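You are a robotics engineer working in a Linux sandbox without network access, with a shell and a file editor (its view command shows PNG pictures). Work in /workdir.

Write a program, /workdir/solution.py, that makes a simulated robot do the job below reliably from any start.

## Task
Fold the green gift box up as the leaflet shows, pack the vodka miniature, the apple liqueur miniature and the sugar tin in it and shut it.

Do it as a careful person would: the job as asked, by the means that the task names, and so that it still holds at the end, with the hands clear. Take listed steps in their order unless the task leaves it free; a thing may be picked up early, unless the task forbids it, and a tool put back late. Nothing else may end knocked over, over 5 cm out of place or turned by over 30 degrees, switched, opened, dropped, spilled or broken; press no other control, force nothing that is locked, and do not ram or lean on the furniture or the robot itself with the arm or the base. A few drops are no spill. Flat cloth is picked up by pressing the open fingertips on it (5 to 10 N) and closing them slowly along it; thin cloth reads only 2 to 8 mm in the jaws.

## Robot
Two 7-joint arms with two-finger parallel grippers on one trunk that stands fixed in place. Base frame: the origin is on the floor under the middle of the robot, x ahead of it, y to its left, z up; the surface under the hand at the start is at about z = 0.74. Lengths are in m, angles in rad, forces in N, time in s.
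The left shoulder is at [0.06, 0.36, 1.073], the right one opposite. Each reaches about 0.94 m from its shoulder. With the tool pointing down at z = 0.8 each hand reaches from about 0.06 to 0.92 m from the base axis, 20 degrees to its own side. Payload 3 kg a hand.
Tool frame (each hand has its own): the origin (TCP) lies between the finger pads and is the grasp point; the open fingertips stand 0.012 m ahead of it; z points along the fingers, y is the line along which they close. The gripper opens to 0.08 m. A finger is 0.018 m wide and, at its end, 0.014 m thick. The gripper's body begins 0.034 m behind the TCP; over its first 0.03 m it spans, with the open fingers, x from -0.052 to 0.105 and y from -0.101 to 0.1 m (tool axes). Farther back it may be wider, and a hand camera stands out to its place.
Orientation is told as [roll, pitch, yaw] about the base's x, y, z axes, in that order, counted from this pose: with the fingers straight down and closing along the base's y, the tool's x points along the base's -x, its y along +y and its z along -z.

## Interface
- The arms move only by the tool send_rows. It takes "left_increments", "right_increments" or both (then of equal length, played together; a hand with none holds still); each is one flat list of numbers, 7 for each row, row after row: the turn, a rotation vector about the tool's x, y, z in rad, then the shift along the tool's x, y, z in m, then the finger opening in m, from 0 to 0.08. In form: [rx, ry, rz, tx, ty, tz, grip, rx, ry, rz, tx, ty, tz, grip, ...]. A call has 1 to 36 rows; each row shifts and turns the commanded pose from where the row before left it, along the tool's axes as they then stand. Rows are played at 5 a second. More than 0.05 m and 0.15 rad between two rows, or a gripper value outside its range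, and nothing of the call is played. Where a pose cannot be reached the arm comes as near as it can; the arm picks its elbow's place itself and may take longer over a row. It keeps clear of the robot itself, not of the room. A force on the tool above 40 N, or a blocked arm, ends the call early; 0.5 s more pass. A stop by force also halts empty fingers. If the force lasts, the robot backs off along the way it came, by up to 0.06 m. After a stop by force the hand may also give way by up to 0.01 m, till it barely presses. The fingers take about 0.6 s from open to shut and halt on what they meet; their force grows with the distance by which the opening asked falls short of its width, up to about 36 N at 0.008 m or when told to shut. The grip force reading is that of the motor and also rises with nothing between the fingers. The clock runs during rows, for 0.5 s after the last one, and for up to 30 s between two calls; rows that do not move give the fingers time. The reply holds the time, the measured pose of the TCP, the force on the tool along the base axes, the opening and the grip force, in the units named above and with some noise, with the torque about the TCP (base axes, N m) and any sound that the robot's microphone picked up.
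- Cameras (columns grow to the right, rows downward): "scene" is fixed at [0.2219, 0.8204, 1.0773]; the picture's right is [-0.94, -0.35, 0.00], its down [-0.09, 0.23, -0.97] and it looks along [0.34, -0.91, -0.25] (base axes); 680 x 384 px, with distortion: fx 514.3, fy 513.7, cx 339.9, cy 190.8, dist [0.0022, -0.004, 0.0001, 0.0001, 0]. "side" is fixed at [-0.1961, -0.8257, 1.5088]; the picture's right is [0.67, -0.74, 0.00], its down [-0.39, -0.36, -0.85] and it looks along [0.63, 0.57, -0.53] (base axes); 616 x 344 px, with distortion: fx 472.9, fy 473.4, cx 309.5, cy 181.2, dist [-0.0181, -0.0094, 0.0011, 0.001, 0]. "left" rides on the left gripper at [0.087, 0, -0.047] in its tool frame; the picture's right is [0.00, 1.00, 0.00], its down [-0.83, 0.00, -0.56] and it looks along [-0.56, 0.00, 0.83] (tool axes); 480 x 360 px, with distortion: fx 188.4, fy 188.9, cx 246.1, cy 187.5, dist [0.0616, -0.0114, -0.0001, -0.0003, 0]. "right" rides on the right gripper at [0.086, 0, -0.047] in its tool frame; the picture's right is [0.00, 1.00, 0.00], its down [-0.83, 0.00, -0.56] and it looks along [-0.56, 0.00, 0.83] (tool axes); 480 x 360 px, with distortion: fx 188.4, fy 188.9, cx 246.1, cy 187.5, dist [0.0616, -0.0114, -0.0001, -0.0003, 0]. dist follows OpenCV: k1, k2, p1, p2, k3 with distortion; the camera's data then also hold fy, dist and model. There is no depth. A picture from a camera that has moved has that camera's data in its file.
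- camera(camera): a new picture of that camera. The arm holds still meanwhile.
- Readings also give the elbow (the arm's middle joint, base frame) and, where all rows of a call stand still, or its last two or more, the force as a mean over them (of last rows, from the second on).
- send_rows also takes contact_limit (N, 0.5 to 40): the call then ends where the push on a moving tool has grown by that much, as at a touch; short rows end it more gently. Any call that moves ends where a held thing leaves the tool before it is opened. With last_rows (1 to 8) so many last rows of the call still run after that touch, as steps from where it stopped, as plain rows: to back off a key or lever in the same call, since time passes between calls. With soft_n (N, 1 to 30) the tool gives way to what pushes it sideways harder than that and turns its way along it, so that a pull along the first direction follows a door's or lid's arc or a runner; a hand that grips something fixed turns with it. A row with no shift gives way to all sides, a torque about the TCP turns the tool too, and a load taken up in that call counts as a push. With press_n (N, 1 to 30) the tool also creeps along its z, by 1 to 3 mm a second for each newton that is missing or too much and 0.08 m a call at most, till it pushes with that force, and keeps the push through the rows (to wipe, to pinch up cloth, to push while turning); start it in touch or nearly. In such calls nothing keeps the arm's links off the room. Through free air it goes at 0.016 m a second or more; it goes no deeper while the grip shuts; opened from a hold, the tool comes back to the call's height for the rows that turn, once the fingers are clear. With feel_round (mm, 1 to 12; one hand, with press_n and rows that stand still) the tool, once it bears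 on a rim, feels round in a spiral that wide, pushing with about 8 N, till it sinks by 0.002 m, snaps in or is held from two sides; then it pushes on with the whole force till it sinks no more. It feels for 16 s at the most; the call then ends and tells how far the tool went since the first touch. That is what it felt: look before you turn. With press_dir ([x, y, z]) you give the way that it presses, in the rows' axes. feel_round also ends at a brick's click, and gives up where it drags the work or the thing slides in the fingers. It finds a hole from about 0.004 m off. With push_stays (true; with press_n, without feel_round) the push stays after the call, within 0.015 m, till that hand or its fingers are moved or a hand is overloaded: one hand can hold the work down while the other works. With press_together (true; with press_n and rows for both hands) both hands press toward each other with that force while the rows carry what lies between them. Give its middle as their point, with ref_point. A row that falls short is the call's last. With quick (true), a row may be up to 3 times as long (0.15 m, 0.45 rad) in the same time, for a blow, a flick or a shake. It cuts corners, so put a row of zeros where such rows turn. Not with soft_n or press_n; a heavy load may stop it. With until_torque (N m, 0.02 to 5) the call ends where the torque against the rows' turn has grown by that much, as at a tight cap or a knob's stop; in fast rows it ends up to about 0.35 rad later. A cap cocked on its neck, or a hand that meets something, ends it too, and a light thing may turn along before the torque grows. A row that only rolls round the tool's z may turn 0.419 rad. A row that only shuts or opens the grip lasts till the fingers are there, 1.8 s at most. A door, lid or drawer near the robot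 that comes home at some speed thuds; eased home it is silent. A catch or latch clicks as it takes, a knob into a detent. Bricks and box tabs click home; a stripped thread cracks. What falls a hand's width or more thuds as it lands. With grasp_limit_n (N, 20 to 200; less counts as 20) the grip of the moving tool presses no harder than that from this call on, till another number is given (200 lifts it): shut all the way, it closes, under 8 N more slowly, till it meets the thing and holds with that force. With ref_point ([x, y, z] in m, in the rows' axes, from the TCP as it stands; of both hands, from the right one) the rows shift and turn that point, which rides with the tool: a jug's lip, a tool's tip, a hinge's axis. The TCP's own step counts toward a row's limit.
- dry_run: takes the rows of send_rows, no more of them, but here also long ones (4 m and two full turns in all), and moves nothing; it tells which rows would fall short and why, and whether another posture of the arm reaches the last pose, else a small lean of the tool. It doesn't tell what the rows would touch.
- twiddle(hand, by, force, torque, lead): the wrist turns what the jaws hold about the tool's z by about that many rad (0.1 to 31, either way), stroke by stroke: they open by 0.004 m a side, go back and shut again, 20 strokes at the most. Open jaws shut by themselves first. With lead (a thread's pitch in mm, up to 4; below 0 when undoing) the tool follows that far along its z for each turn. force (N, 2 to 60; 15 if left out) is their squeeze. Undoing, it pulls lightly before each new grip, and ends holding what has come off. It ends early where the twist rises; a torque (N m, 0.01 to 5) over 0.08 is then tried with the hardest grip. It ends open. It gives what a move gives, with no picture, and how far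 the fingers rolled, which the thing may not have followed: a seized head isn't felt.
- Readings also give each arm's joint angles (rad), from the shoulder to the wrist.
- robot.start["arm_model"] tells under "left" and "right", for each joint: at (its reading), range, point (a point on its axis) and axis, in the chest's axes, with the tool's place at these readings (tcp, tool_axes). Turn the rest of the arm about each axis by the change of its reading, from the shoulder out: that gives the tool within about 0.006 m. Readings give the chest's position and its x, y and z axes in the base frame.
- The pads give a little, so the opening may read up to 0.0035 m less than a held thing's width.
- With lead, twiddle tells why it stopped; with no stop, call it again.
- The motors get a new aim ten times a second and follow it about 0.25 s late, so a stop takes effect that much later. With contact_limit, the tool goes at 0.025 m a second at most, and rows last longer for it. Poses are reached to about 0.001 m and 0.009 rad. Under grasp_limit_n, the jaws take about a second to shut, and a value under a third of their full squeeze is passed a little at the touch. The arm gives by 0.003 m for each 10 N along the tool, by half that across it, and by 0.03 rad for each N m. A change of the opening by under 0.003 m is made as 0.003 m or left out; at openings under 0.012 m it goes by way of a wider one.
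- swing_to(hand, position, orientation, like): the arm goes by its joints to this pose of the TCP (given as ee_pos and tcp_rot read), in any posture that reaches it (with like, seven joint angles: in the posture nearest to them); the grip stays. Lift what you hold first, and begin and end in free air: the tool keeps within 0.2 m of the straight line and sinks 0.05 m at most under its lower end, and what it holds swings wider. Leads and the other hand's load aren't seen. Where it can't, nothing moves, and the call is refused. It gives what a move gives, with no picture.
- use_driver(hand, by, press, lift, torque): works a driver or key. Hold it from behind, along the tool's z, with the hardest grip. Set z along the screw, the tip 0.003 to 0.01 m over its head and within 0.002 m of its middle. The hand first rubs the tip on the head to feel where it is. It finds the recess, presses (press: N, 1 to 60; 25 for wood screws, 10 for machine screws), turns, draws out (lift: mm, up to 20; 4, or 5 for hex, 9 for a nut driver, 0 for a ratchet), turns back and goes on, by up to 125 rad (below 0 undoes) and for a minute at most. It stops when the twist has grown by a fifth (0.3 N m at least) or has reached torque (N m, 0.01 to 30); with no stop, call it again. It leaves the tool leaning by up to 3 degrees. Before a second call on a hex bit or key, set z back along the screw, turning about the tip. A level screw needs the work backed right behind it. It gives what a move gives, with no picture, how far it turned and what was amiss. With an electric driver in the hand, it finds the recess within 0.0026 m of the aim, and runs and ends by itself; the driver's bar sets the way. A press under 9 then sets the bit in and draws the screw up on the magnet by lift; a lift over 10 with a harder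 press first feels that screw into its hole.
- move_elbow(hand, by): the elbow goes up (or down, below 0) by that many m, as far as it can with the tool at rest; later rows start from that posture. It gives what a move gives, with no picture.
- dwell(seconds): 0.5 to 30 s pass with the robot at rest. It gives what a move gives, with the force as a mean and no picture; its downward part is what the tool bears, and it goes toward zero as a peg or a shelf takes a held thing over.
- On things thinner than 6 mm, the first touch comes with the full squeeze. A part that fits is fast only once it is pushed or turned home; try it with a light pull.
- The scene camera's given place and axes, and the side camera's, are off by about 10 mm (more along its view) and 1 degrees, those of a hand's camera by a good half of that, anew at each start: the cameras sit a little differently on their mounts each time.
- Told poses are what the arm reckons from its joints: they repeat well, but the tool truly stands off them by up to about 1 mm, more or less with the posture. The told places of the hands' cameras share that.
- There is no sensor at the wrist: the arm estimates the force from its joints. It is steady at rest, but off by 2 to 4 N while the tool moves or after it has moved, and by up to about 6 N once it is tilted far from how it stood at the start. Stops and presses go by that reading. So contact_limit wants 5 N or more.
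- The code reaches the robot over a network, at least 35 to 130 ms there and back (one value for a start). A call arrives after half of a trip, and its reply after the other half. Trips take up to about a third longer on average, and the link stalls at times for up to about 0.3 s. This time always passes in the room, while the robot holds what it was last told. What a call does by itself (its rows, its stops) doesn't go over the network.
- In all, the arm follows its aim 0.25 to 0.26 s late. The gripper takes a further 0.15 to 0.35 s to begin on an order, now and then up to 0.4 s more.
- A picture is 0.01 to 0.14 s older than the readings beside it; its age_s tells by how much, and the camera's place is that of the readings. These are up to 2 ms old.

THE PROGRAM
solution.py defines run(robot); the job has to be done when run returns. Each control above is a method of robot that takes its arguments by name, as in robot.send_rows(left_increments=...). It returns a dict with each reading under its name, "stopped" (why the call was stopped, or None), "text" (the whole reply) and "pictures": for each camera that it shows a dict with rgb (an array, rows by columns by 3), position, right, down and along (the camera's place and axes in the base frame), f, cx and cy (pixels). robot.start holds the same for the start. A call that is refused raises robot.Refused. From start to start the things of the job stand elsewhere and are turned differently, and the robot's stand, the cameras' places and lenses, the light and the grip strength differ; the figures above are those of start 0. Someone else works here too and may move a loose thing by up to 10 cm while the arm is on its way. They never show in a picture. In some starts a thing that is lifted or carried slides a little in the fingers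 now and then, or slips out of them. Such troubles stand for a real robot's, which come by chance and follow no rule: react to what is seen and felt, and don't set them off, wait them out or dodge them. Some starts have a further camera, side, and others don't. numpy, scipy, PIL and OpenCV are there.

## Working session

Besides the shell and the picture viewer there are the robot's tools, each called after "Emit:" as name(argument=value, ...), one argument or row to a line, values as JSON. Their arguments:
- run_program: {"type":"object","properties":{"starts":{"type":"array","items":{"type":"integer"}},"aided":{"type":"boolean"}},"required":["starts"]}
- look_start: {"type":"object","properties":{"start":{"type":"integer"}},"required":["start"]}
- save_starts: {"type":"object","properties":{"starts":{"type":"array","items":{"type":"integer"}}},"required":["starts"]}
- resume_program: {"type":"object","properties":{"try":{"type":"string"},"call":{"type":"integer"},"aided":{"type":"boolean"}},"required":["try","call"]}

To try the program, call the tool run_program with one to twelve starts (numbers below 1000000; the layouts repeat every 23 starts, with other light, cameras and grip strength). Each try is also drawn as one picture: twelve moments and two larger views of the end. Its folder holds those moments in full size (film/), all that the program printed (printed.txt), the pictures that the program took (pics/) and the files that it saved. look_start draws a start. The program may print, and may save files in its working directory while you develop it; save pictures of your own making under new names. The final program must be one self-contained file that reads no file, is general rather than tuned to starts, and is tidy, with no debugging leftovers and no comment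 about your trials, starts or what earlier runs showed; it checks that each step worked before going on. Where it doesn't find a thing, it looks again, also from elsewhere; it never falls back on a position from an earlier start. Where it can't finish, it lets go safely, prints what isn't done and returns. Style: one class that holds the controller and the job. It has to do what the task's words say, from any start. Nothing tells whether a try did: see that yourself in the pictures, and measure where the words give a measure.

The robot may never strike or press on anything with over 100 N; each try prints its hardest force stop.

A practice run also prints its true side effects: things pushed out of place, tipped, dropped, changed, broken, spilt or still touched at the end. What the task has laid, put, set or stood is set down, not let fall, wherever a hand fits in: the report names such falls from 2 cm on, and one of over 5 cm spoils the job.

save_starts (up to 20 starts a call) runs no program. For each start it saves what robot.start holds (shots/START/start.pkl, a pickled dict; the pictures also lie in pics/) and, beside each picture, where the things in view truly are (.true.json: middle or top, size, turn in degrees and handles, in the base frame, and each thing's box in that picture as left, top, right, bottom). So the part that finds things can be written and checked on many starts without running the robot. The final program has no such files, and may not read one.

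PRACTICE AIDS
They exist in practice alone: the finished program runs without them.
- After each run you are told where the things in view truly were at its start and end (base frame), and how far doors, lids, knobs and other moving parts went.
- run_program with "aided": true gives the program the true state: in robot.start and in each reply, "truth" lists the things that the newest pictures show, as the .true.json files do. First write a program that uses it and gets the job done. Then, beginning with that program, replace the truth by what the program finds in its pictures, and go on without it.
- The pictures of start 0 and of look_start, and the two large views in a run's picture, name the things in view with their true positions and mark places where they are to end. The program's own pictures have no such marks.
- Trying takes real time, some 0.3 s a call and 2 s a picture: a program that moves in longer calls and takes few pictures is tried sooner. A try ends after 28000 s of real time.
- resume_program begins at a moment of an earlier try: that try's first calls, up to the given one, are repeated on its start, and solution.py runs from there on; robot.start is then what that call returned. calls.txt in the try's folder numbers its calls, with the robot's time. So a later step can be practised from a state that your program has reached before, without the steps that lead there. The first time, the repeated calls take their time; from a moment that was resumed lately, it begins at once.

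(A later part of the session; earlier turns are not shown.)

```bash
cd /workdir && sed -n 905,1215p solution.py
```

```text
        for x, y, z, yaw, lean in ((-70, 150, 150, 0, 0), (0, 190, 130, 90, 15), (0, 110, 70, 90, 0)):
            self.play({hand_of(side): [pose(hub + (x, -side * y, z), rz(side * yaw) @ ry(-lean) @ DOWN)] for side in SIDES})
            views += self.views()
        self.shape, share, _ = calibrate(views, shape)
        if share < 0.65:
            raise Trouble('the blank is not clearly seen')
        self.table = find_table(views[:2], self.shape)
        self.whites = {h: table_colour([view for view in views if view['name'] == h], self.shape, self.table) for h in HANDS}
        self.leaflet = find_leaflet(views[:4], self.shape, self.whites)
        for name in GIFTS:
            if not self.spot(name, views[:4]):
                self.seek(name)

    # ------------------------------------------------------------------ laying the blank out

    def hub(self):
        return np.array([*(self.box @ HUB)[:2, 3], self.shape['yaw']])

    def drag_to(self, goal):
        """Slides and turns the flat blank under one fingertip corner of each hand."""
        def fingers(place, z):
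            return {hand_of(side): on_table(*place) @ pose((side * 100, 0, z), outward(side, 4) @ rx(4), (9, 14, 12)) for side in SIDES}

        for _ in range(12):
            start = self.hub()
            to_go = np.r_[goal[:2] - start[:2], wrap(goal[2] - start[2])]
            if np.linalg.norm(to_go[:2]) < 7 and abs(to_go[2]) < 2.5:
                return
            stroke = to_go / max(np.ceil(abs(to_go[2]) / 36), 1)
            first = np.r_[start[:2], -90 - stroke[2] / 2]
            for hand, T in fingers(first, 90).items():
                if self.aim[hand][2, 3] > TABLE + 150:
                    self.fly(hand, T)
            self.play({h: [shift(z=60) @ T, T] for h, T in fingers(first, 8).items()}, dict.fromkeys(HANDS, 0))
            self.play({h: [T] for h, T in fingers(first, -1).items()}, speed=15)
            self.play({h: [fingers(first + s * stroke, -1)[h] for s in steps(0.2, 1, 0.2)] for h in HANDS}, speed=80)
            self.play({h: [shift(z=20) @ self.aim[h], T] for h, T in fingers((*(first + stroke)[:2], -90), 90).items()})
            x, y, _ = moved(on_table(*start + stroke), -HUB[:3, 3])
            self.shape.update(x=x, y=y, yaw=wrap(start[2] + stroke[2]))
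            self.look()
        raise Trouble('the blank does not follow the fingers')

    def lay_out(self):
        route, in_the_way = plan_route(self.hub(), self.table, self.leaflet, self.gifts)
        swept = np.concatenate([moved(on_table(*place) @ inverse(HUB), at_height(RIM_POINT[::4], 0)) for place in along_route(route)])
        for name in in_the_way:
            self.seek(name)
            self.put_aside(name, swept, 95)
        if in_the_way:
            self.look(views=self.overview())
        for place in route[1:]:
            self.drag_to(place)

    # ------------------------------------------------------------------ folding

    def crease(self, name, least, wanted, overbend, bent_along=()):
        """Overbends a crease, further each time, until it stays at `least` degrees or more."""
        target = wanted / KEPT
        for _ in range(4):
            if self.angle(name) >= least:
                return
            overbend(min(target, 166))
            self.shape[name] = wanted
            self.look(name, *bent_along)
            if self.angle(name) > least - 12:
                target += wanted - self.angle(name)
        if self.angle(name) < least - 3:
            raise Trouble(f'the {name} does not stay folded')

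    def pry_front(self):
        """Pushes the front wall's edge up by friction, with a fingertip of the other hand behind the blank as a stop."""
        def stop(y, z):
            return pose((-side * 130, y, z), rx(-1.6) @ outward(-side), (0, side * 39, 12))

        side = -1 if self.shape['y'] > 70 and self.shape['x'] > 445 else 1
        hand, holder = hand_of(side), hand_of(-side)
        x = next(x for x in range(-70, 300, 5) if np.linalg.norm((moved(self.box, (side * x, -268, 0)) - SHOULDERS[holder])[:2]) > 125)
        edge = partial(front_edge, side, x, below=0.5)
        self.hover({holder: stop(125, 70), hand: shift(x=side * 70, z=55) @ edge(0, 70)}, {holder: 78, hand: 44})
        self.play({holder: [self.box @ stop(125, 8)], hand: [self.box @ shift(z=z) @ edge(0, 70) for z in (40, 4)]})
        self.move(holder, stop(124.5, 2), stop(121.8, 0.6), stop(121.8, -3.5), speed=10)
        self.move(hand, edge(0, 66), edge(0, 58.5), speed=10)
        self.move(hand, *[edge(a, 58.5) for a in steps(3, 62, 4)], speed=20)
        self.wait(4)
        self.move(hand, edge(35, 95))
        self.stand_back()

    def overbend_front(self, target):
        def press(z):
            return pose((-50, 140, z), outward(-1, 4) @ rx(-3), (9, -54, 12))

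        def behind(angle):
            if angle >= 90:
                return shift(y=1.6) @ front_edge(1, 40, angle, 50, 1.5)
            return shift(y=1.6, z=-np.interp(angle, (40, 90), (11, 12.7))) @ front_edge(1, 40, angle, 62.7, 1.5)

        ready = front_edge(1, 40, 0, 70, -4.5)
        self.play({'left': [self.box @ press(z) for z in (90, 8)], 'right': [self.box @ shift(z=z) @ ready for z in (100, 10)]},
                  {'left': 80, 'right': 44})
        self.move('left', press(-4), speed=15)
        self.move('right', ready, *[behind(a) for a in steps(15, target + 4, 7)], speed=60)
        self.wait(10)
        self.move('right', *[behind(a) for a in steps(target - 5, 70, 12)], speed=120)
        self.stand_back()

    def stand_back(self):
        self.play({hand_of(side): [raised(self.aim[hand_of(side)], TABLE + 110), self.box @ watching(side)] for side in SIDES})

    def raise_front(self):
        self.watch('front')
        if self.angle('front') < 12:
            self.pry_front()
            self.look('front')
            if self.angle('front') < 12:
                raise Trouble('the front wall did not come up')
        self.crease('front', 86.5, 91, self.overbend_front, [hand + ' front ear' for hand in HANDS])

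    def hold_front(self, side, x=25.0):
        hand = hand_of(side)
        self.move(hand, front_grip(side, 225, 160))
        self.hover({hand: front_grip(side, x, 125)}, {hand: 40})
        self.move(hand, front_grip(side, x))
        self.pinch(hand, 'front wall')
        self.shape['front'] = 90

    def leave_front(self, side):
        self.let_go(hand_of(side))
        self.move(hand_of(side), shift(z=80) @ self.local(hand_of(side)), front_grip(side, 225, 160), watching(side), jaws=[30, 80, 80])

    def get_under(self, side, edge, y, lift):
        """Tips the blank up by its front wall and puts the other hand's fingertips under a panel's edge."""
        hand, holder = hand_of(side), hand_of(-side)
        rest = self.local(holder)
        self.play({hand: [self.box @ corner(side, edge + 25, y, 110)], holder: [self.box @ shift(z=lift) @ rest]}, {hand: 0})
        self.move(hand, corner(side, edge + 12, y, 22), corner(side, edge - 8.5, y, 22), speed=120)
        self.move(holder, rest, speed=80)

    def overbend_back_ear(self, side, target):
        def at(angle):
            x, z = (100, 1.5) + 46 * polar(angle - 2)
            return corner(side, x, 88, z)

        hand, start = hand_of(side), self.angle(hand_of(side) + ' back ear')
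        if start < 50:
            self.get_under(side, 157.5, 88, 80)
        else:
            self.move(hand, corner(side, 170, 88, 100), corner(side, 170, 88, 25), jaws=0)
        self.move(hand, *[at(a) for a in steps(30, target, 12)], speed=90)
        self.wait(7)
        self.move(hand, *[at(a) for a in steps(135, 65, 18)], corner(side, 140, 88, 100), watching(side))

    def overbend_front_ear(self, side, target):
        def at(angle, z=42.0):
            c, s = polar(angle)
            x, y = (100, -62.3) + np.interp(angle, (90, 140), (34, 46)) * polar(angle) + (1.5 + 14 * abs(c)) * np.array([s, -c])
            return corner(side, x, y, z)

        hand = hand_of(side)
        self.move(hand, corner(side, 85, -97, 100), corner(side, 85, -97, 42), jaws=0)
        self.move(hand, *[at(a) for a in steps(-50, target, 12)], speed=90)
        self.wait(7)
        self.move(hand, *[at(a) for a in steps(135, 65, 18)], at(65, 100), watching(side))

    def fold_ears(self, side):
        hand = hand_of(side)
        self.watch(hand + ' back ear', hand + ' front ear')
        self.hold_front(-side)
        self.look()
        self.crease(hand + ' back ear', 82, 88, partial(self.overbend_back_ear, side))
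        self.crease(hand + ' front ear', 82, 88, partial(self.overbend_front_ear, side))
        if side > 0:
            self.start_side(side)
        self.leave_front(-side)

    def start_side(self, side):
        """Bends a side far enough for a finger to get behind it."""
        def at(angle):
            x, z = (103.4, 1.5) + 112 * polar(angle)
            return corner(side, x, -5, z)

        hand, wall = hand_of(side), hand_of(side) + ' wall'
        if self.angle(wall) < 18:
            self.get_under(side, 234, -5, 58)
            self.move(hand, *[at(a) for a in steps(16, 64, 8)], speed=90)
            self.wait(3)
            self.move(hand, *[at(a) for a in steps(56, 32, 8)], corner(side, 235, -5, 70), corner(side, 235, -5, 140), watching(side))
            self.shape.update({wall: 27, hand + ' top': 8})
            self.look(wall, hand + ' top')
        if self.angle(wall) < 18:
            raise Trouble(f'the {wall} did not come up')

    def raise_back(self):
        """Raises the back wall by its left ear, in two grips, and keeps hold of it."""
        def swing_up(start, end, lean):
            self.move('left', ear_grip(start, ear, lean, 50), ear_grip(start, ear, lean), jaws=30)
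            self.pinch('left', 'back ear')
            self.move('left', *[ear_grip(a, np.interp(a - start, (0, 25), (ear, 65)), lean) for a in steps(start + 5, end, 6)], speed=90)

        ear, end = self.angle('left back ear'), 89
        self.come_in(-1, ear_grip(self.angle('back'), ear, 35 if self.angle('back') < 18 else 60, 90), jaws=30)
        if self.angle('back') < 18:
            swing_up(self.angle('back'), 60, 35)
            self.wait(5)
            self.move('left', *[ear_grip(a, np.interp(a, (30, 45), (ear, 65)), 35) for a in steps(55, 28, 5)], speed=90)
            self.let_go('left')
            self.move('left', ear_grip(28, ear, 35, 50))
            self.shape['back'] = 25
            self.look('back')
            if self.angle('back') < 18:
                raise Trouble('the back wall did not come up')
        swing_up(self.angle('back'), end, 60)
        self.leave_front(1)
        self.shape.update({'back': 88, 'left back ear': 65})
        for _ in range(3):
            self.look('back')
            if self.angle('back') > 86.5:
                return
            end += min(89 - self.angle('back'), 10)
            self.move('left', ear_grip(end, 65, 60), speed=40)
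        raise Trouble('the back wall does not stand upright')

    def roll_side(self, side):
        """Rolls a side up and over its ears."""
        def finger(x, z, width, lean, back=0.0):
            return pose((side * x, 0, z), ry(side * lean) @ ALONG, (0, side * (width / 2 + back), 12))

        def push(wall, top):
            x, z = on_inner_wall(wall, top, 43)
            return finger(max(x, on_inner_wall(wall, top, 61)[0]), z, 44, 12, 14)

        def shove(x):
            return finger(x, 44, -80, 40)

        hand = hand_of(side)
        if self.angle(hand + ' wall') < 38:
            self.come_in(side, finger(245, 42, 44, 12, 14), jaws=44)
            self.move(hand, *[push(*a) for a in ((20, 2), (30, 2), (42, 4), (55, 6), (70, 10), (84, 15), (88, 25), (90, 35), (90, 45))], speed=65)
            tops = steps(50, 80, 5)
        else:  # a side that has sprung back stays curled, so the outer finger has to lead
            self.come_in(side, shove(210), jaws=80)
            self.move(hand, shove(106), speed=50)
            tops = steps(65, 80, 5)
        self.shape.update({hand + ' wall': 50, hand + ' top': 50, hand + ' inner': 55})
        points = [on_inner_wall(90, top, 29 + (top - 45) / 5) for top in tops]
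        self.move(hand, *[finger(x, z, 109 - x, np.interp(top, (55, 80), (12, 0))) for top, (x, z) in zip(tops, points)],
                  jaws=[109 - x for x, _ in points], speed=20)
        self.latch_side(side)
        self.seat_side(side)

    def latch_side(self, side):
        """Squeezes and rocks a rolled side. Leaning outward lifts its tabs off the floor, leaning inward drives them into their slots."""
        hand, squeeze = hand_of(side), partial(astride, side)
        self.move(hand, shift(x=-side * 4) @ squeeze(-9), jaws=30, speed=60)
        self.move(hand, jaws=0)
        for _ in range(8):
            self.move(hand, squeeze(-9), squeeze(1))
            if self.width(hand) < 9.6:
                break
        for _ in range(4):
            self.move(hand, squeeze(-14))
            if self.clicks < 2:
                self.move(hand, jaws=15)
                self.move(hand, squeeze(-10, 29), speed=20)
            if self.clicks >= 2:
                return
            self.move(hand, squeeze(-5))
            self.move(hand, jaws=0)
        raise Trouble(f'the tabs of the {hand} side did not click in')

    def seat_side(self, side):
        """Presses the palm on a latched side, harder each time, until it has sunk home or bears a firm push."""
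        hand = hand_of(side)
        self.move(hand, jaws=15)
        self.move(hand, astride(side, 0), astride(side, 0, 30), speed=20)
        proud = self.measured(hand)[2, 3]
        for depth in (7, 9, 11, 13):
            self.move(hand, astride(side, 0, proud - TABLE - depth), speed=15)
            if self.measured(hand)[2, 3] < proud - 1.4 or self.state[hand + '_ft_force'][2] > 23:
                break
        self.move(hand, astride(side, 0))
        self.let_go(hand, 40, 65)
        self.move(hand, shift(x=side * 60) @ astride(side, 0, 142))

    def roll_right_side(self):
        self.watch('back', 'right wall', 'right top', 'right inner')
        self.hold_front(1, 70)
        self.look()
        self.raise_back()
        self.roll_side(1)
        self.move('left', *[hinge((-100, 61.6, 0), rz(a)) @ self.local('left') for a in (7, 15)], speed=90)
        self.let_go('left', 20)
        self.move('left', pose((-108, -3, 85), ALONG), pose((-150, -3, 125), ALONG))

    def roll_left_side(self):
        self.watch('left back ear', 'left wall', 'left top', 'left inner')
        self.hold_front(1, 70)
        self.look()
        self.start_side(-1)
        self.roll_side(-1)
        self.leave_front(1)

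    def close_side(self, hand, roll):
        """A side is closed for good once both its tabs have been heard to click."""
        if self.clicks < 2:
            roll()
        fixed = {f'{hand} {crease}': 90 for crease in ('wall', 'top', 'inner', 'back ear', 'front ear')}
        self.shape.update({'left back ear': 86, **fixed})
        self.loose = [name for name in self.loose if name not in fixed]

    # ------------------------------------------------------------------ packing
```

```bash
cd /workdir; ls v | head -50; ls dev; cat st.sh at.sh exp.sh; cat dev/wrap.py; ls runs | tail -30
```

```text
a.png
b.png
leaf.png
m.png
mont0.png
mont1.png
o.png
s0_left.png
s0_right.png
s0_scene.png
s0_side.png
top.png
crops.py
data.py
dry.py
e1.py
e10.py
e11.py
e12.py
e13.py
e14.py
e15.py
e16.py
e17.py
e18.py
e19.py
e2.py
e20.py
e3.py
e4.py
e5.py
e6.py
e7.py
e8.py
e9.py
ed.py
errs.py
fake.py
geo.py
gifteval.py
gm.py
lay.py
lib0.py
lookeval.py
main.py
main_v1.py
main_v2.py
main_v3.py
main_v4.py
main_v5.py
main_v6.py
main_v7.py
main_v8.py
moves.py
ov.py
p1.py
p2.py
pc.py
plan.py
rect_hand.py
rooms
rooms.py
show.py
slots.py
solution_076.py
solution_085.py
sw.py
tableeval.py
tools.py
top.py
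tr.py
unused.py
upt.py
vis.py
vis_v4.py
vis_v5.py
vis_v6.py
vis_v7.py
vis_v8.py
why.py
wrap.py
wrap_v3.py
x1.py
x2.py
x3.py
x4.py
y1.py
y2.py
y3.py
y4.py
y5.py
y6.py
z1.py
z2.py
z3.py
z4.py
z5.py
#!/bin/bash
# usage: [UNTIL=n] [TRUST=1] [FAILS=n] ./st.sh [run step_done]   (practice build);  ./st.sh final  (clean build)
cd /workdir
if [ "$1" = final ]; then cat dev/vis.py dev/main.py > solution.py; exit; fi
python3 - "$@" <<'PY'
import sys, glob, base64, pickle, os
res = 'None'
if len(sys.argv) > 2:
    f = glob.glob(f'runs/{sys.argv[1]}/**/after_{sys.argv[2]}.pkl', recursive=True)[0]
    raw = open(f, 'rb').read(); res = repr(base64.b64encode(raw).decode()); print('resume', f.split('/')[1], 'call', pickle.loads(raw)['n'])
src = open('dev/vis.py').read() + open('dev/main.py').read().split('\n\ndef run(robot):')[0]
g = os.environ.get
open('solution.py', 'w').write(src + open('dev/wrap.py').read() + f"\nRESUME = {res}\nUNTIL = {g('UNTIL')}\nTRUST = {g('TRUST', 0)}\nFAILS = {g('FAILS', 99)}\n")
PY
#!/bin/bash
# usage: ./at.sh RUN CALL file.py : experiment build with the controller's state as it was at that call
cd /workdir; ./st.sh
python3 - $1 $2 >> solution.py <<'PY'
import sys, glob, pickle, base64
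run, n = sys.argv[1], int(sys.argv[2])
st = max((s for s in (pickle.load(open(f, 'rb')) for f in glob.glob(f'runs/{run}/after_*.pkl')) if s['n'] <= n), key=lambda s: s['n'])
f = open(f'runs/{run}/views.pkl', 'rb')
while True:
    v = pickle.load(f)
    if v['n'] > n: break
st.update(shape=v['shape'], loose=v['loose'], n=n); st.pop('_done')
print('STATE =', repr(base64.b64encode(pickle.dumps(st)).decode()))
print('''
def run(robot):
    c = Dev(robot); c.__dict__.update(pickle.loads(base64.b64decode(STATE))); c.fails = 0
    c.aim = {h: c.measured(h) for h in HANDS}; c.jaws = {h: 0.0 if c.width(h) < 4 else round(c.width(h)) for h in HANDS}
    c.holding = {h: 'card' for h in HANDS if 1.5 < c.width(h) < 4}
    experiment(c)
''')
PY
cat $3 >> solution.py
#!/bin/bash
# usage: ./exp.sh RUN STEP file.py : practice build whose run() is replaced by the experiment in file.py (gets c = Dev with state loaded)
./st.sh $1 $2
cat >> solution.py <<'PY'
def run(robot):
    c = Dev(robot); st = pickle.loads(base64.b64decode(RESUME)); st.pop('_done'); c.__dict__.update(st); c.fails = 0
    c.aim = {h: c.measured(h) for h in HANDS}; c.jaws = {h: 0.0 if c.width(h) < 4 else round(c.width(h)) for h in HANDS}
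    experiment(c)
PY
cat $3 >> solution.py


# ---- practice wrapper (never part of the final file)
import pickle, base64, time, traceback
np.set_printoptions(precision=1, suppress=True, linewidth=200)
SHORT = {'front': 'F', 'back': 'B', 'tuck': 'tuck', 'lid': 'lid'}
for _s in HANDS: SHORT.update({f'{_s} {a}': _s[0] + b for a, b in (('front ear', 'fe'), ('back ear', 'be'), ('wall', 'o'), ('top', 't'), ('inner', 'i'), ('wing', 'w'))})
def mine(k):
    for a, b in (('front wall', 'front'), ('back wall', 'back'), ('tuck flap', 'tuck'), ('outer wall', 'wall'), ('wall top', 'top'), ('inner wall', 'inner'), ('lid wing', 'wing')): k = k.replace(a, b)
    return k
def log(*a):
    with open('log.txt', 'a') as f: print(*a, file=f)
class Dev(GiftBox):
    def __init__(s, robot):
        s.n = 0; s.truth = {}; s.tag = ''; s.fails = 0
        super().__init__(robot); s.take(robot.start)
    def take(s, rep):
        t = rep.get('truth')
        if t:
            if isinstance(t, dict): t = t.get('things', t)
            for x in t: s.truth[x['name'].replace('green gift box ', '')] = dict(x, at=s.n)
    def call(s, control, **a):
        s.n += 1; r = super().call(control, **a)
        if control == 'camera':
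            s.take(r)
            with open('views.pkl', 'ab') as f: pickle.dump(dict(n=s.n, camera=a['camera'], state={k: v for k, v in s.state.items() if k not in ('pictures', 'text', 'truth', 'arm_model')}, truth=dict(s.truth), tag=s.tag, shape=dict(s.shape), loose=list(s.loose), changed=getattr(s, 'changed', None), by=s.where()), f)
        else:
            B = s.box if 'x' in s.shape else np.eye(4)
            log(f'#{s.n} {s.where()}', *[f"{h[0]} {(inverse(B) @ s.measured(h))[:3, 3].round(1 if 'seat' in s.where() else 0)} w={s.width(h):.1f} F={np.round(B[:3, :3].T @ s.state[h + '_ft_force']).astype(int)}" for h in HANDS], r.get('stopped') or '', *re.findall('heard.*', r.get('text', '')), *[l + str(np.round([s.state[h + '_joint angles'] for h in HANDS], 2).tolist()) for l in r.get('text', '').split('\n') if 'short' in l or 'reach' in l])
        return r
    def play(s, *a, **k):
        super().play(*a, **k)
        if s.truth and s.where().endswith('tuck_in') and s.aim['right'][2, 3] < TABLE + 120:
            s.call('camera', camera='scene'); t = s.true_shape(); log(f'#{s.n} TUCK', (inverse(s.box) @ on_table(t['x'], t['y'], t['yaw']))[:2, 3], {k: t[k] for k in ('lid', 'tuck', 'front') if k in t})
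    def where(s):
        return '/'.join([f.name for f in traceback.extract_stack() if f.name in GiftBox.__dict__ and f.name not in ('run', 'attempt', 'call', 'send', 'play', 'move', 'views')][-3:])
    def true_shape(s):
        b = s.truth['green gift box']; c = np.array(b['centre']); yaw = b['yaw']; num = []
        for k, off in (('tuck flap', 90), ('lid', 90), ('back wall', 90), ('left inner wall', 180), ('right inner wall', 0), ('left wall top', 180), ('right wall top', 0), ('left outer wall', 180), ('right outer wall', 0), ('front wall', -90)):
            if k in s.truth and 'pivot' in s.truth[k] and s.truth[k]['at'] == b['at']:
                v = np.array(s.truth[k]['pivot']) - c; d = wrap(np.degrees(np.arctan2(v[1], v[0])) - off - yaw)
                if abs(d) < 1 and np.linalg.norm(v[:2]) > 0.1: num.append(d)
        return dict({mine(k): v['now'] for k, v in s.truth.items() if 'now' in v and v['at'] >= s.n - 2}, x=c[0] * 1e3, y=c[1] * 1e3, yaw=yaw + (np.mean(num) if num else 0))
    def look(s, *changed, views=None):
        s.changed = changed; views = views or s.views(); s.changed = None; keep = {}
        real = globals()['track']
        def spy(*a): keep['r'] = real(*a); return keep['r']
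        globals()['track'] = spy; t0 = time.process_time()
        try: return super().look(*changed, views=views)
        except Trouble:
            if not TRUST: raise
            return 0
        finally:
            globals()['track'] = real; r = keep['r']; e = r.shape
            if s.truth:
                t = s.true_shape()
                log(f"#{s.n} LOOK {s.where()} {r.share:.2f} {time.process_time() - t0:.1f}s d={np.array([wrap(e[k] - t[k]) for k in PLACE])}", *[f"{SHORT[k]}={t[k]:.1f}{e.get(k, 0) - t[k]:+.1f}" for k in SHORT if k in t and (k in changed or abs(e.get(k, 0) - t[k]) > 2.5)])
                if TRUST: s.shape.update(t)
            else: log(f"#{s.n} LOOK {s.where()} {r.share:.2f} {np.array([e[k] for k in PLACE])}", *[f"{SHORT[k]}={e.get(k, 0):.1f}" for k in s.loose])
    def spot(s, name, views, z=0.0):
        ok = super().spot(name, views, z); t = s.truth.get(name)
        log(f'#{s.n} SPOT {name[:5]}', ok and (s.gifts[name][:2, 3], round(yaw_of(s.gifts[name]))), t and (np.array(t['centre']) * 1e3, t['yaw'], t['tilt'])); return ok
    def in_hand(s, hand, held):
        r = super().in_hand(hand, held); t = s.truth.get(s.holding[hand])
        log(f'#{s.n} HELD', held[:3, 3], r[:3, 3], np.degrees(twist(held, r)), t and (moved(inverse(s.measured(hand)), np.array(t['centre']) * 1e3), t['tilt'])); return r
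    def back_off(s):
        print(f'  (call {s.n})'); s.fails += 1
        if s.fails > FAILS: s.call('camera', camera='scene'); s.views(); raise StopIteration
        super().back_off()
def run(robot):
    c = Dev(robot); first = 0
    if RESUME:
        st = pickle.loads(base64.b64decode(RESUME)); first = st.pop('_done') + 1; c.__dict__.update(st); c.fails = 0
    try:
        for i, (what, step) in list(enumerate(c.agenda()))[first:]:
            c.tag = what; log('==', i, what)
            if not c.attempt(what, step): print('GAVE UP', what); break
            pickle.dump(dict({k: v for k, v in c.__dict__.items() if k not in ('robot', 'state')}, _done=i), open(f'after_{i}.pkl', 'wb'))
            if i == UNTIL: break
    except StopIteration: pass
    print(f'ended at step {i}, call {c.n}, t={c.state["clock"]}')
080_start216
080_start218
080_start219
081_start219
082_start219
083_start219
084_start219
085_start220
085_start221
085_start222
085_start224
085_start241
085_start242
086_start226
086_start227
086_start228
086_start230
086_start233
086_start240
087_start223
087_start225
087_start229
087_start231
087_start232
087_start234
087_start235
087_start236
087_start237
087_start238
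087_start239
```

```bash
cd /workdir && cat dev/fake.py; cat dev/tr.py; sed -n 223,231p solution.py; sed -n 396,430p solution.py; sed -n 556,604p solution.py
```

```text
"""Kinematic stand-in for the robot: reports reach errors and arm-arm distance."""
import re, os, sys, pickle, json, glob, importlib.util, io, contextlib
sys.path.insert(0, '/workdir/dev')
from geo import *
from lib0 import rpy_of, rv
class Fake:
    fake = True
    class Refused(Exception): pass
    def __init__(s, n):
        s.start = pickle.load(open(f'/workdir/shots/{n}/start.pkl', 'rb'))
        s.things = sum([json.load(open(f))['things'] for f in glob.glob(f'/workdir/shots/{n}/pics/*.true.json')], [])
        s.start['truth'] = s.things
        s.q = {h: np.array(s.start[h + '_joint angles']) for h in ('left', 'right')}
        s.T = {h: pose(s.start[h + '_ee_pos'], rot_of(s.start[h + '_tcp_rot'])) for h in s.q}
        s.w = {h: .08 for h in s.q}; s.t = 0; s.n = 0; s.log = []
    def rep(s):
        o = {'clock': round(s.t, 1), 'stopped': None, 'text': '', 'truth': s.things}
        for h in s.q:
            o.update({h + '_ee_pos': s.T[h][:3, 3].copy(), h + '_tcp_rot': rpy_of(s.T[h][:3, :3]), h + '_ft_force': np.zeros(3), h + '_torque': np.zeros(3), h + '_grip_width': s.w[h], h + '_gripper_force': 0., h + '_joint angles': s.q[h], h + '_elbow': frames(h, s.q[h])[3][:3, 3]})
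        return o
    def send_rows(s, left_increments=None, right_increments=None, **kw):
        rows = {h: np.reshape(v, (-1, 7)) for h, v in (('left', left_increments), ('right', right_increments)) if v is not None}
        s.n += 1; worst = 0; near = (999,); low = (999,); body = {}
        for i in range(len(next(iter(rows.values())))):
            for h, r in rows.items():
                r = r[i]; assert np.linalg.norm(r[:3]) <= .1501 and np.linalg.norm(r[3:6]) <= .05 and 0 <= r[6] <= .08, r
                s.T[h] = s.T[h] @ pose(r[3:6], rv(r[:3])); s.w[h] = r[6]
                s.q[h], e = ik(h, s.T[h], s.q[h]); worst = max(worst, e)
                if e > .002 and e == worst and os.environ.get('Q'): print(s.n, h, np.round(s.q[h], 2), (s.T[h][:3, 3] * 1e3).round(), s.T[h][:3, 2].round(1), round(e * 1e3))
            A = {h: arm_parts(h, s.q[h], s.w[h]) for h in s.q}
            for h in rows:
                f = (s.T[h][:3, 3] - .207 * s.T[h][:3, 2]) * 1e3; r = np.hypot(f[0] - 60, f[1] - (360 if h == 'left' else -360))
                if 1010 < f[2] < 1180 and r < 295: body[h + ' shoulder'] = min(body.get(h + ' shoulder', 999), round(r))
                for u in (-.1, .1):
                    p = (s.T[h] @ (0, u, -.034, 1)) * 1e3
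                    if p[2] < 830 and p[0] < 128: body[h + ' stand'] = min(body.get(h + ' stand', 999), round(p[0]))
            near = min(near, nearest(A['left'], A['right'])[0])
            low = min([low] + [(round(float(V[:, 2].min() - .74) * 1e3, 1), h, k) for h in A for k, V in A[h].items() if k[0] != 'f'])
            s.t += .2
        s.t += .6
        if body: s.log.append(f'body {body}')
        if worst > .002 or near[0] < 15 or low[0] < 15: s.log.append(f'call {s.n}: reach err {worst*1e3:.0f} near {near} low {low}')
        return s.rep()
    def camera(s, camera):
        s.n += 1; return {'pictures': {camera: s.start['pictures'].get(camera)}, 'truth': s.things}
    def move_elbow(s, hand, by):
        q = s.q[hand]; z0 = frames(hand, q)[3][2, 3]; sg = 1 if hand == 'left' else -1
        for _ in range(200):
            F = frames(hand, q)
            if abs(F[3][2, 3] - z0) >= abs(by): break
            n = np.linalg.svd(jac(hand, F))[2][-1] * .02
            if (frames(hand, q + n)[3][1, 3] - F[3][1, 3]) * sg * by > 0: n = -n
            q, e = ik(hand, s.T[hand], q + n)
        s.q[hand] = q; s.n += 1; s.log.append(f'elbow {hand} {np.round(q,2)} {np.round(F[3][:3,3],2)}'); return s.rep()
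    def swing_to(s, hand, position, orientation, like=None):
        import sw
        a = s.q[hand]; s.T[hand] = pose(position, rot_of(orientation)); s.q[hand], e = sw.nearest_ik(hand, s.T[hand], like); s.n += 1
        d = sw.dev(hand, a, s.q[hand])
        if np.linalg.norm(d) > 25: s.log.append(f'dev{s.n} {hand[0]} {d.astype(int)}')
        if np.linalg.norm(d) > 25 and os.environ.get('Q'): print(s.n, hand, a, s.q[hand], d)
        if e > .002: s.log.append(f'swing {hand} err {e}')
        return s.rep()
    def dwell(s, seconds): s.n += 1; return s.rep()
if __name__ == '__main__':
    spec = importlib.util.spec_from_file_location('sol', '/workdir/solution.py'); m = importlib.util.module_from_spec(spec); spec.loader.exec_module(m)
    for n in sys.argv[1:]:
        f = Fake(int(n))
        out = io.StringIO()
        with contextlib.redirect_stdout(out): m.run(f)
        print(' '.join(f'{a}:{b}' for a, b in re.findall(r'== (\w+) done at call (\d+)', out.getvalue())))
        print(n, 'calls', f.n, 't %.0f' % f.t); print('\n'.join('   ' + l for l in [l for l in f.log if int((re.findall(r'call (\d+)', l) or [9999])[0]) >= int(os.environ.get('FROM', 0))][:20]))
import sys, pickle, glob
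f=open(glob.glob(f'/workdir/runs/{sys.argv[1]}/views.pkl')[0],'rb'); lo=int(sys.argv[2]) if len(sys.argv)>2 else 0; hi=int(sys.argv[3]) if len(sys.argv)>3 else 1e9
keys=sys.argv[4].split(',') if len(sys.argv)>4 else ('lid','tuck flap','back wall','front wall','left lid wing','right lid wing')
last=None
while True:
    try: v=pickle.load(f)
    except EOFError: break
    t=v['truth']; b=t.get('green gift box')
    if not b or not lo<=v['n']<=hi: continue
    cur=(b['centre'][:2],b['yaw'],{k:t[k].get('now',t[k]['centre']) for k in keys if k in t})
    if cur!=last: print(v['n'],v['by'],*cur)
    last=cur
def hand_parts(width):
    """Boxes round the parts of a hand in its tool frame, the camera last."""
    parts = [((-32, -103, -110), (32, 103, -33)), ((-56, -92, -420), (56, 92, -100)), ((-54, -30, -92), (-30, 30, -42))]
    for s in SIDES:
        parts += [((-11, s * (width / 2 - 2), -15), (11, s * (width / 2 + 17), 13)),
                  ((-12, s * (width / 2 + 3), -34), (12, s * (width / 2 + 28), -12))]
    return np.sort(parts + [((30, -20, -95), (114, 20, -38))], axis=1)


def search_box(views, shape, yaws=range(-270, 90, 30)):
    place = search(views, shape, outlines_of(shape), [is_green(view) for view in views], range(300, 750, 80), yaws)
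    return dict(shape, **dict(zip(PLACE, place)))


def calibrate(views, shape):
    """Fits the flat blank's place together with the way both cameras sit on their mounts."""
    mounts = {key: 6 if i < 3 else 0.7 for keys in MOUNTS.values() for i, key in enumerate(keys)}
    return fit(views, shape, dict(x=30, y=30, yaw=5, **mounts), (16, 12, 8, 5, 3, 2, 2))


def track(views, shape, loose, changed):
    """Follows the box and its loose creases to where the views show them. The changed creases may stand at any angle."""
    def best(fits):
        return max(fits, key=lambda other: other.merit)

    def follow(guess):
        result = fit(views, guess, doubt)
        for _ in range(2):
            before = result
            for name in changed:
                rival = best(fit(views, {**result.shape, name: angle}, {name: 10}, (6, 3, 2)) for angle in range(-6, 110, 12))
                if rival.merit > result.merit + 7:
                    angles = {k: rival.shape[k] for k in changed}
                    result = best(fit(views, {**start, **angles}, doubt, (5, 3, 2, 2)) for start in (guess, rival.shape))
            if result is before:
                break
        return result

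    doubt = dict(x=10, y=10, yaw=3, **{name: 8 if name in changed else 2 for name in loose})
    near = follow(shape)
    return near if near.share > 0.6 else best([near, follow(search_box(views, shape, shape['yaw'] + np.array([-25, 0, 25])))])


# ---------------------------------------------------------------------- seeing the table and the gifts
STAND = np.array([(165, y, TABLE) for y in range(-500, 500, 20)])
TENT = np.array([(x, y, 275 - 2.75 * abs(x - 100)) for x in steps(0, 200, 8) for y in steps(-212, 212, 18)])
TENT_FOOT = TENT[(TENT[:, 0] == 0) | (np.abs(TENT[:, 1]) == 212)]
GAP_MAP = 2 * cv2.distanceTransform(1 - silhouette((400, 400), [(np.array(p[3]) - HUB[:2, 3]) / 2 + 200 for p in PANELS.values()]), cv2.DIST_L2, 5)


def gaps(places, points):
    """How near the flat blank comes to these points with its hub at each of these places."""
    c, s = polar(places[:, 2])[..., None]
    dx, dy = np.moveaxis(points[:, :2] - places[:, None, :2], -1, 0)
    row, column = np.clip(np.array([c * dy - s * dx, c * dx + s * dy]) / 2 + 200.5, 0, 399).astype(int)
    return GAP_MAP[row, column].min(1)


def along_route(route):
    return np.concatenate([np.linspace(a, b, int(np.abs((b - a) / (10, 10, 2)).max()) + 2) for a, b in zip(route, route[1:])])


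def plan_route(start, table, leaflet, gifts):
    """The places of the hub on the way to where both arms work well, and the gifts that lie in that way."""
    room = np.r_[STAND, moved(leaflet, TENT_FOOT)]
    solids = {name: moved(T, GIFTS[name].form.solid) for name, T in gifts.items()}

    def overhang(places, points):
        corners = np.array([moved(inverse(table) @ on_table(*place), points) for place in places])
        return np.maximum(-corners[..., :2].min((1, 2)), 0)

    def bother(name):
        return 4 if GIFTS[name].form is BOTTLE else 1

    goals = np.array([(x, y, yaw) for x in range(420, 580, 8) for y in range(-60, 240, 10) for yaw in (-93, -90, -87, -84)], float)
    cost = (((goals - (510, 50, -89)) / (60, 90, 8)) ** 2).sum(1) + np.linalg.norm(goals[:, :2] - start[:2], axis=1) / 200
    cost += np.maximum(20 - gaps(goals, room), 0) ** 2 / 20 + overhang(goals, at_height(both([(200, -135), (200, 0)]), 0))
    for side in SIDES:
        wrists = np.array([moved(on_table(*place), (side * 200, -140, 0)) for place in goals]) - SHOULDERS[hand_of(side)]
        cost += np.maximum(300 - np.hypot(wrists[:, 0], wrists[:, 1]), 0) / 8
    goal = goals[np.argmin(cost + sum(bother(name) * (gaps(goals, solid) < 40) for name, solid in solids.items()))]

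    def in_the_way(places):
        spaces = {name: gaps(places, solid) for name, solid in solids.items()}
        return [name for name, space in spaces.items() if space[1:].min() <= np.clip(space[0] - 3, 0, 10) or space[-1] < 40]

    def effort(route):
        places = along_route(route)
        space = gaps(places, room)
        return (sum(map(bother, in_the_way(places))) + max(min(space[0], 15) - space.min(), 0) + overhang(route[1:], DRUM * 5).max()
                + np.linalg.norm(np.diff(route[:, :2], axis=0), axis=1).sum() / 400 + len(route) / 10)

    pivots = [start[:2] + (x, y) for x in range(-120, 121, 20) for y in range(-100, 261, 20)]
```

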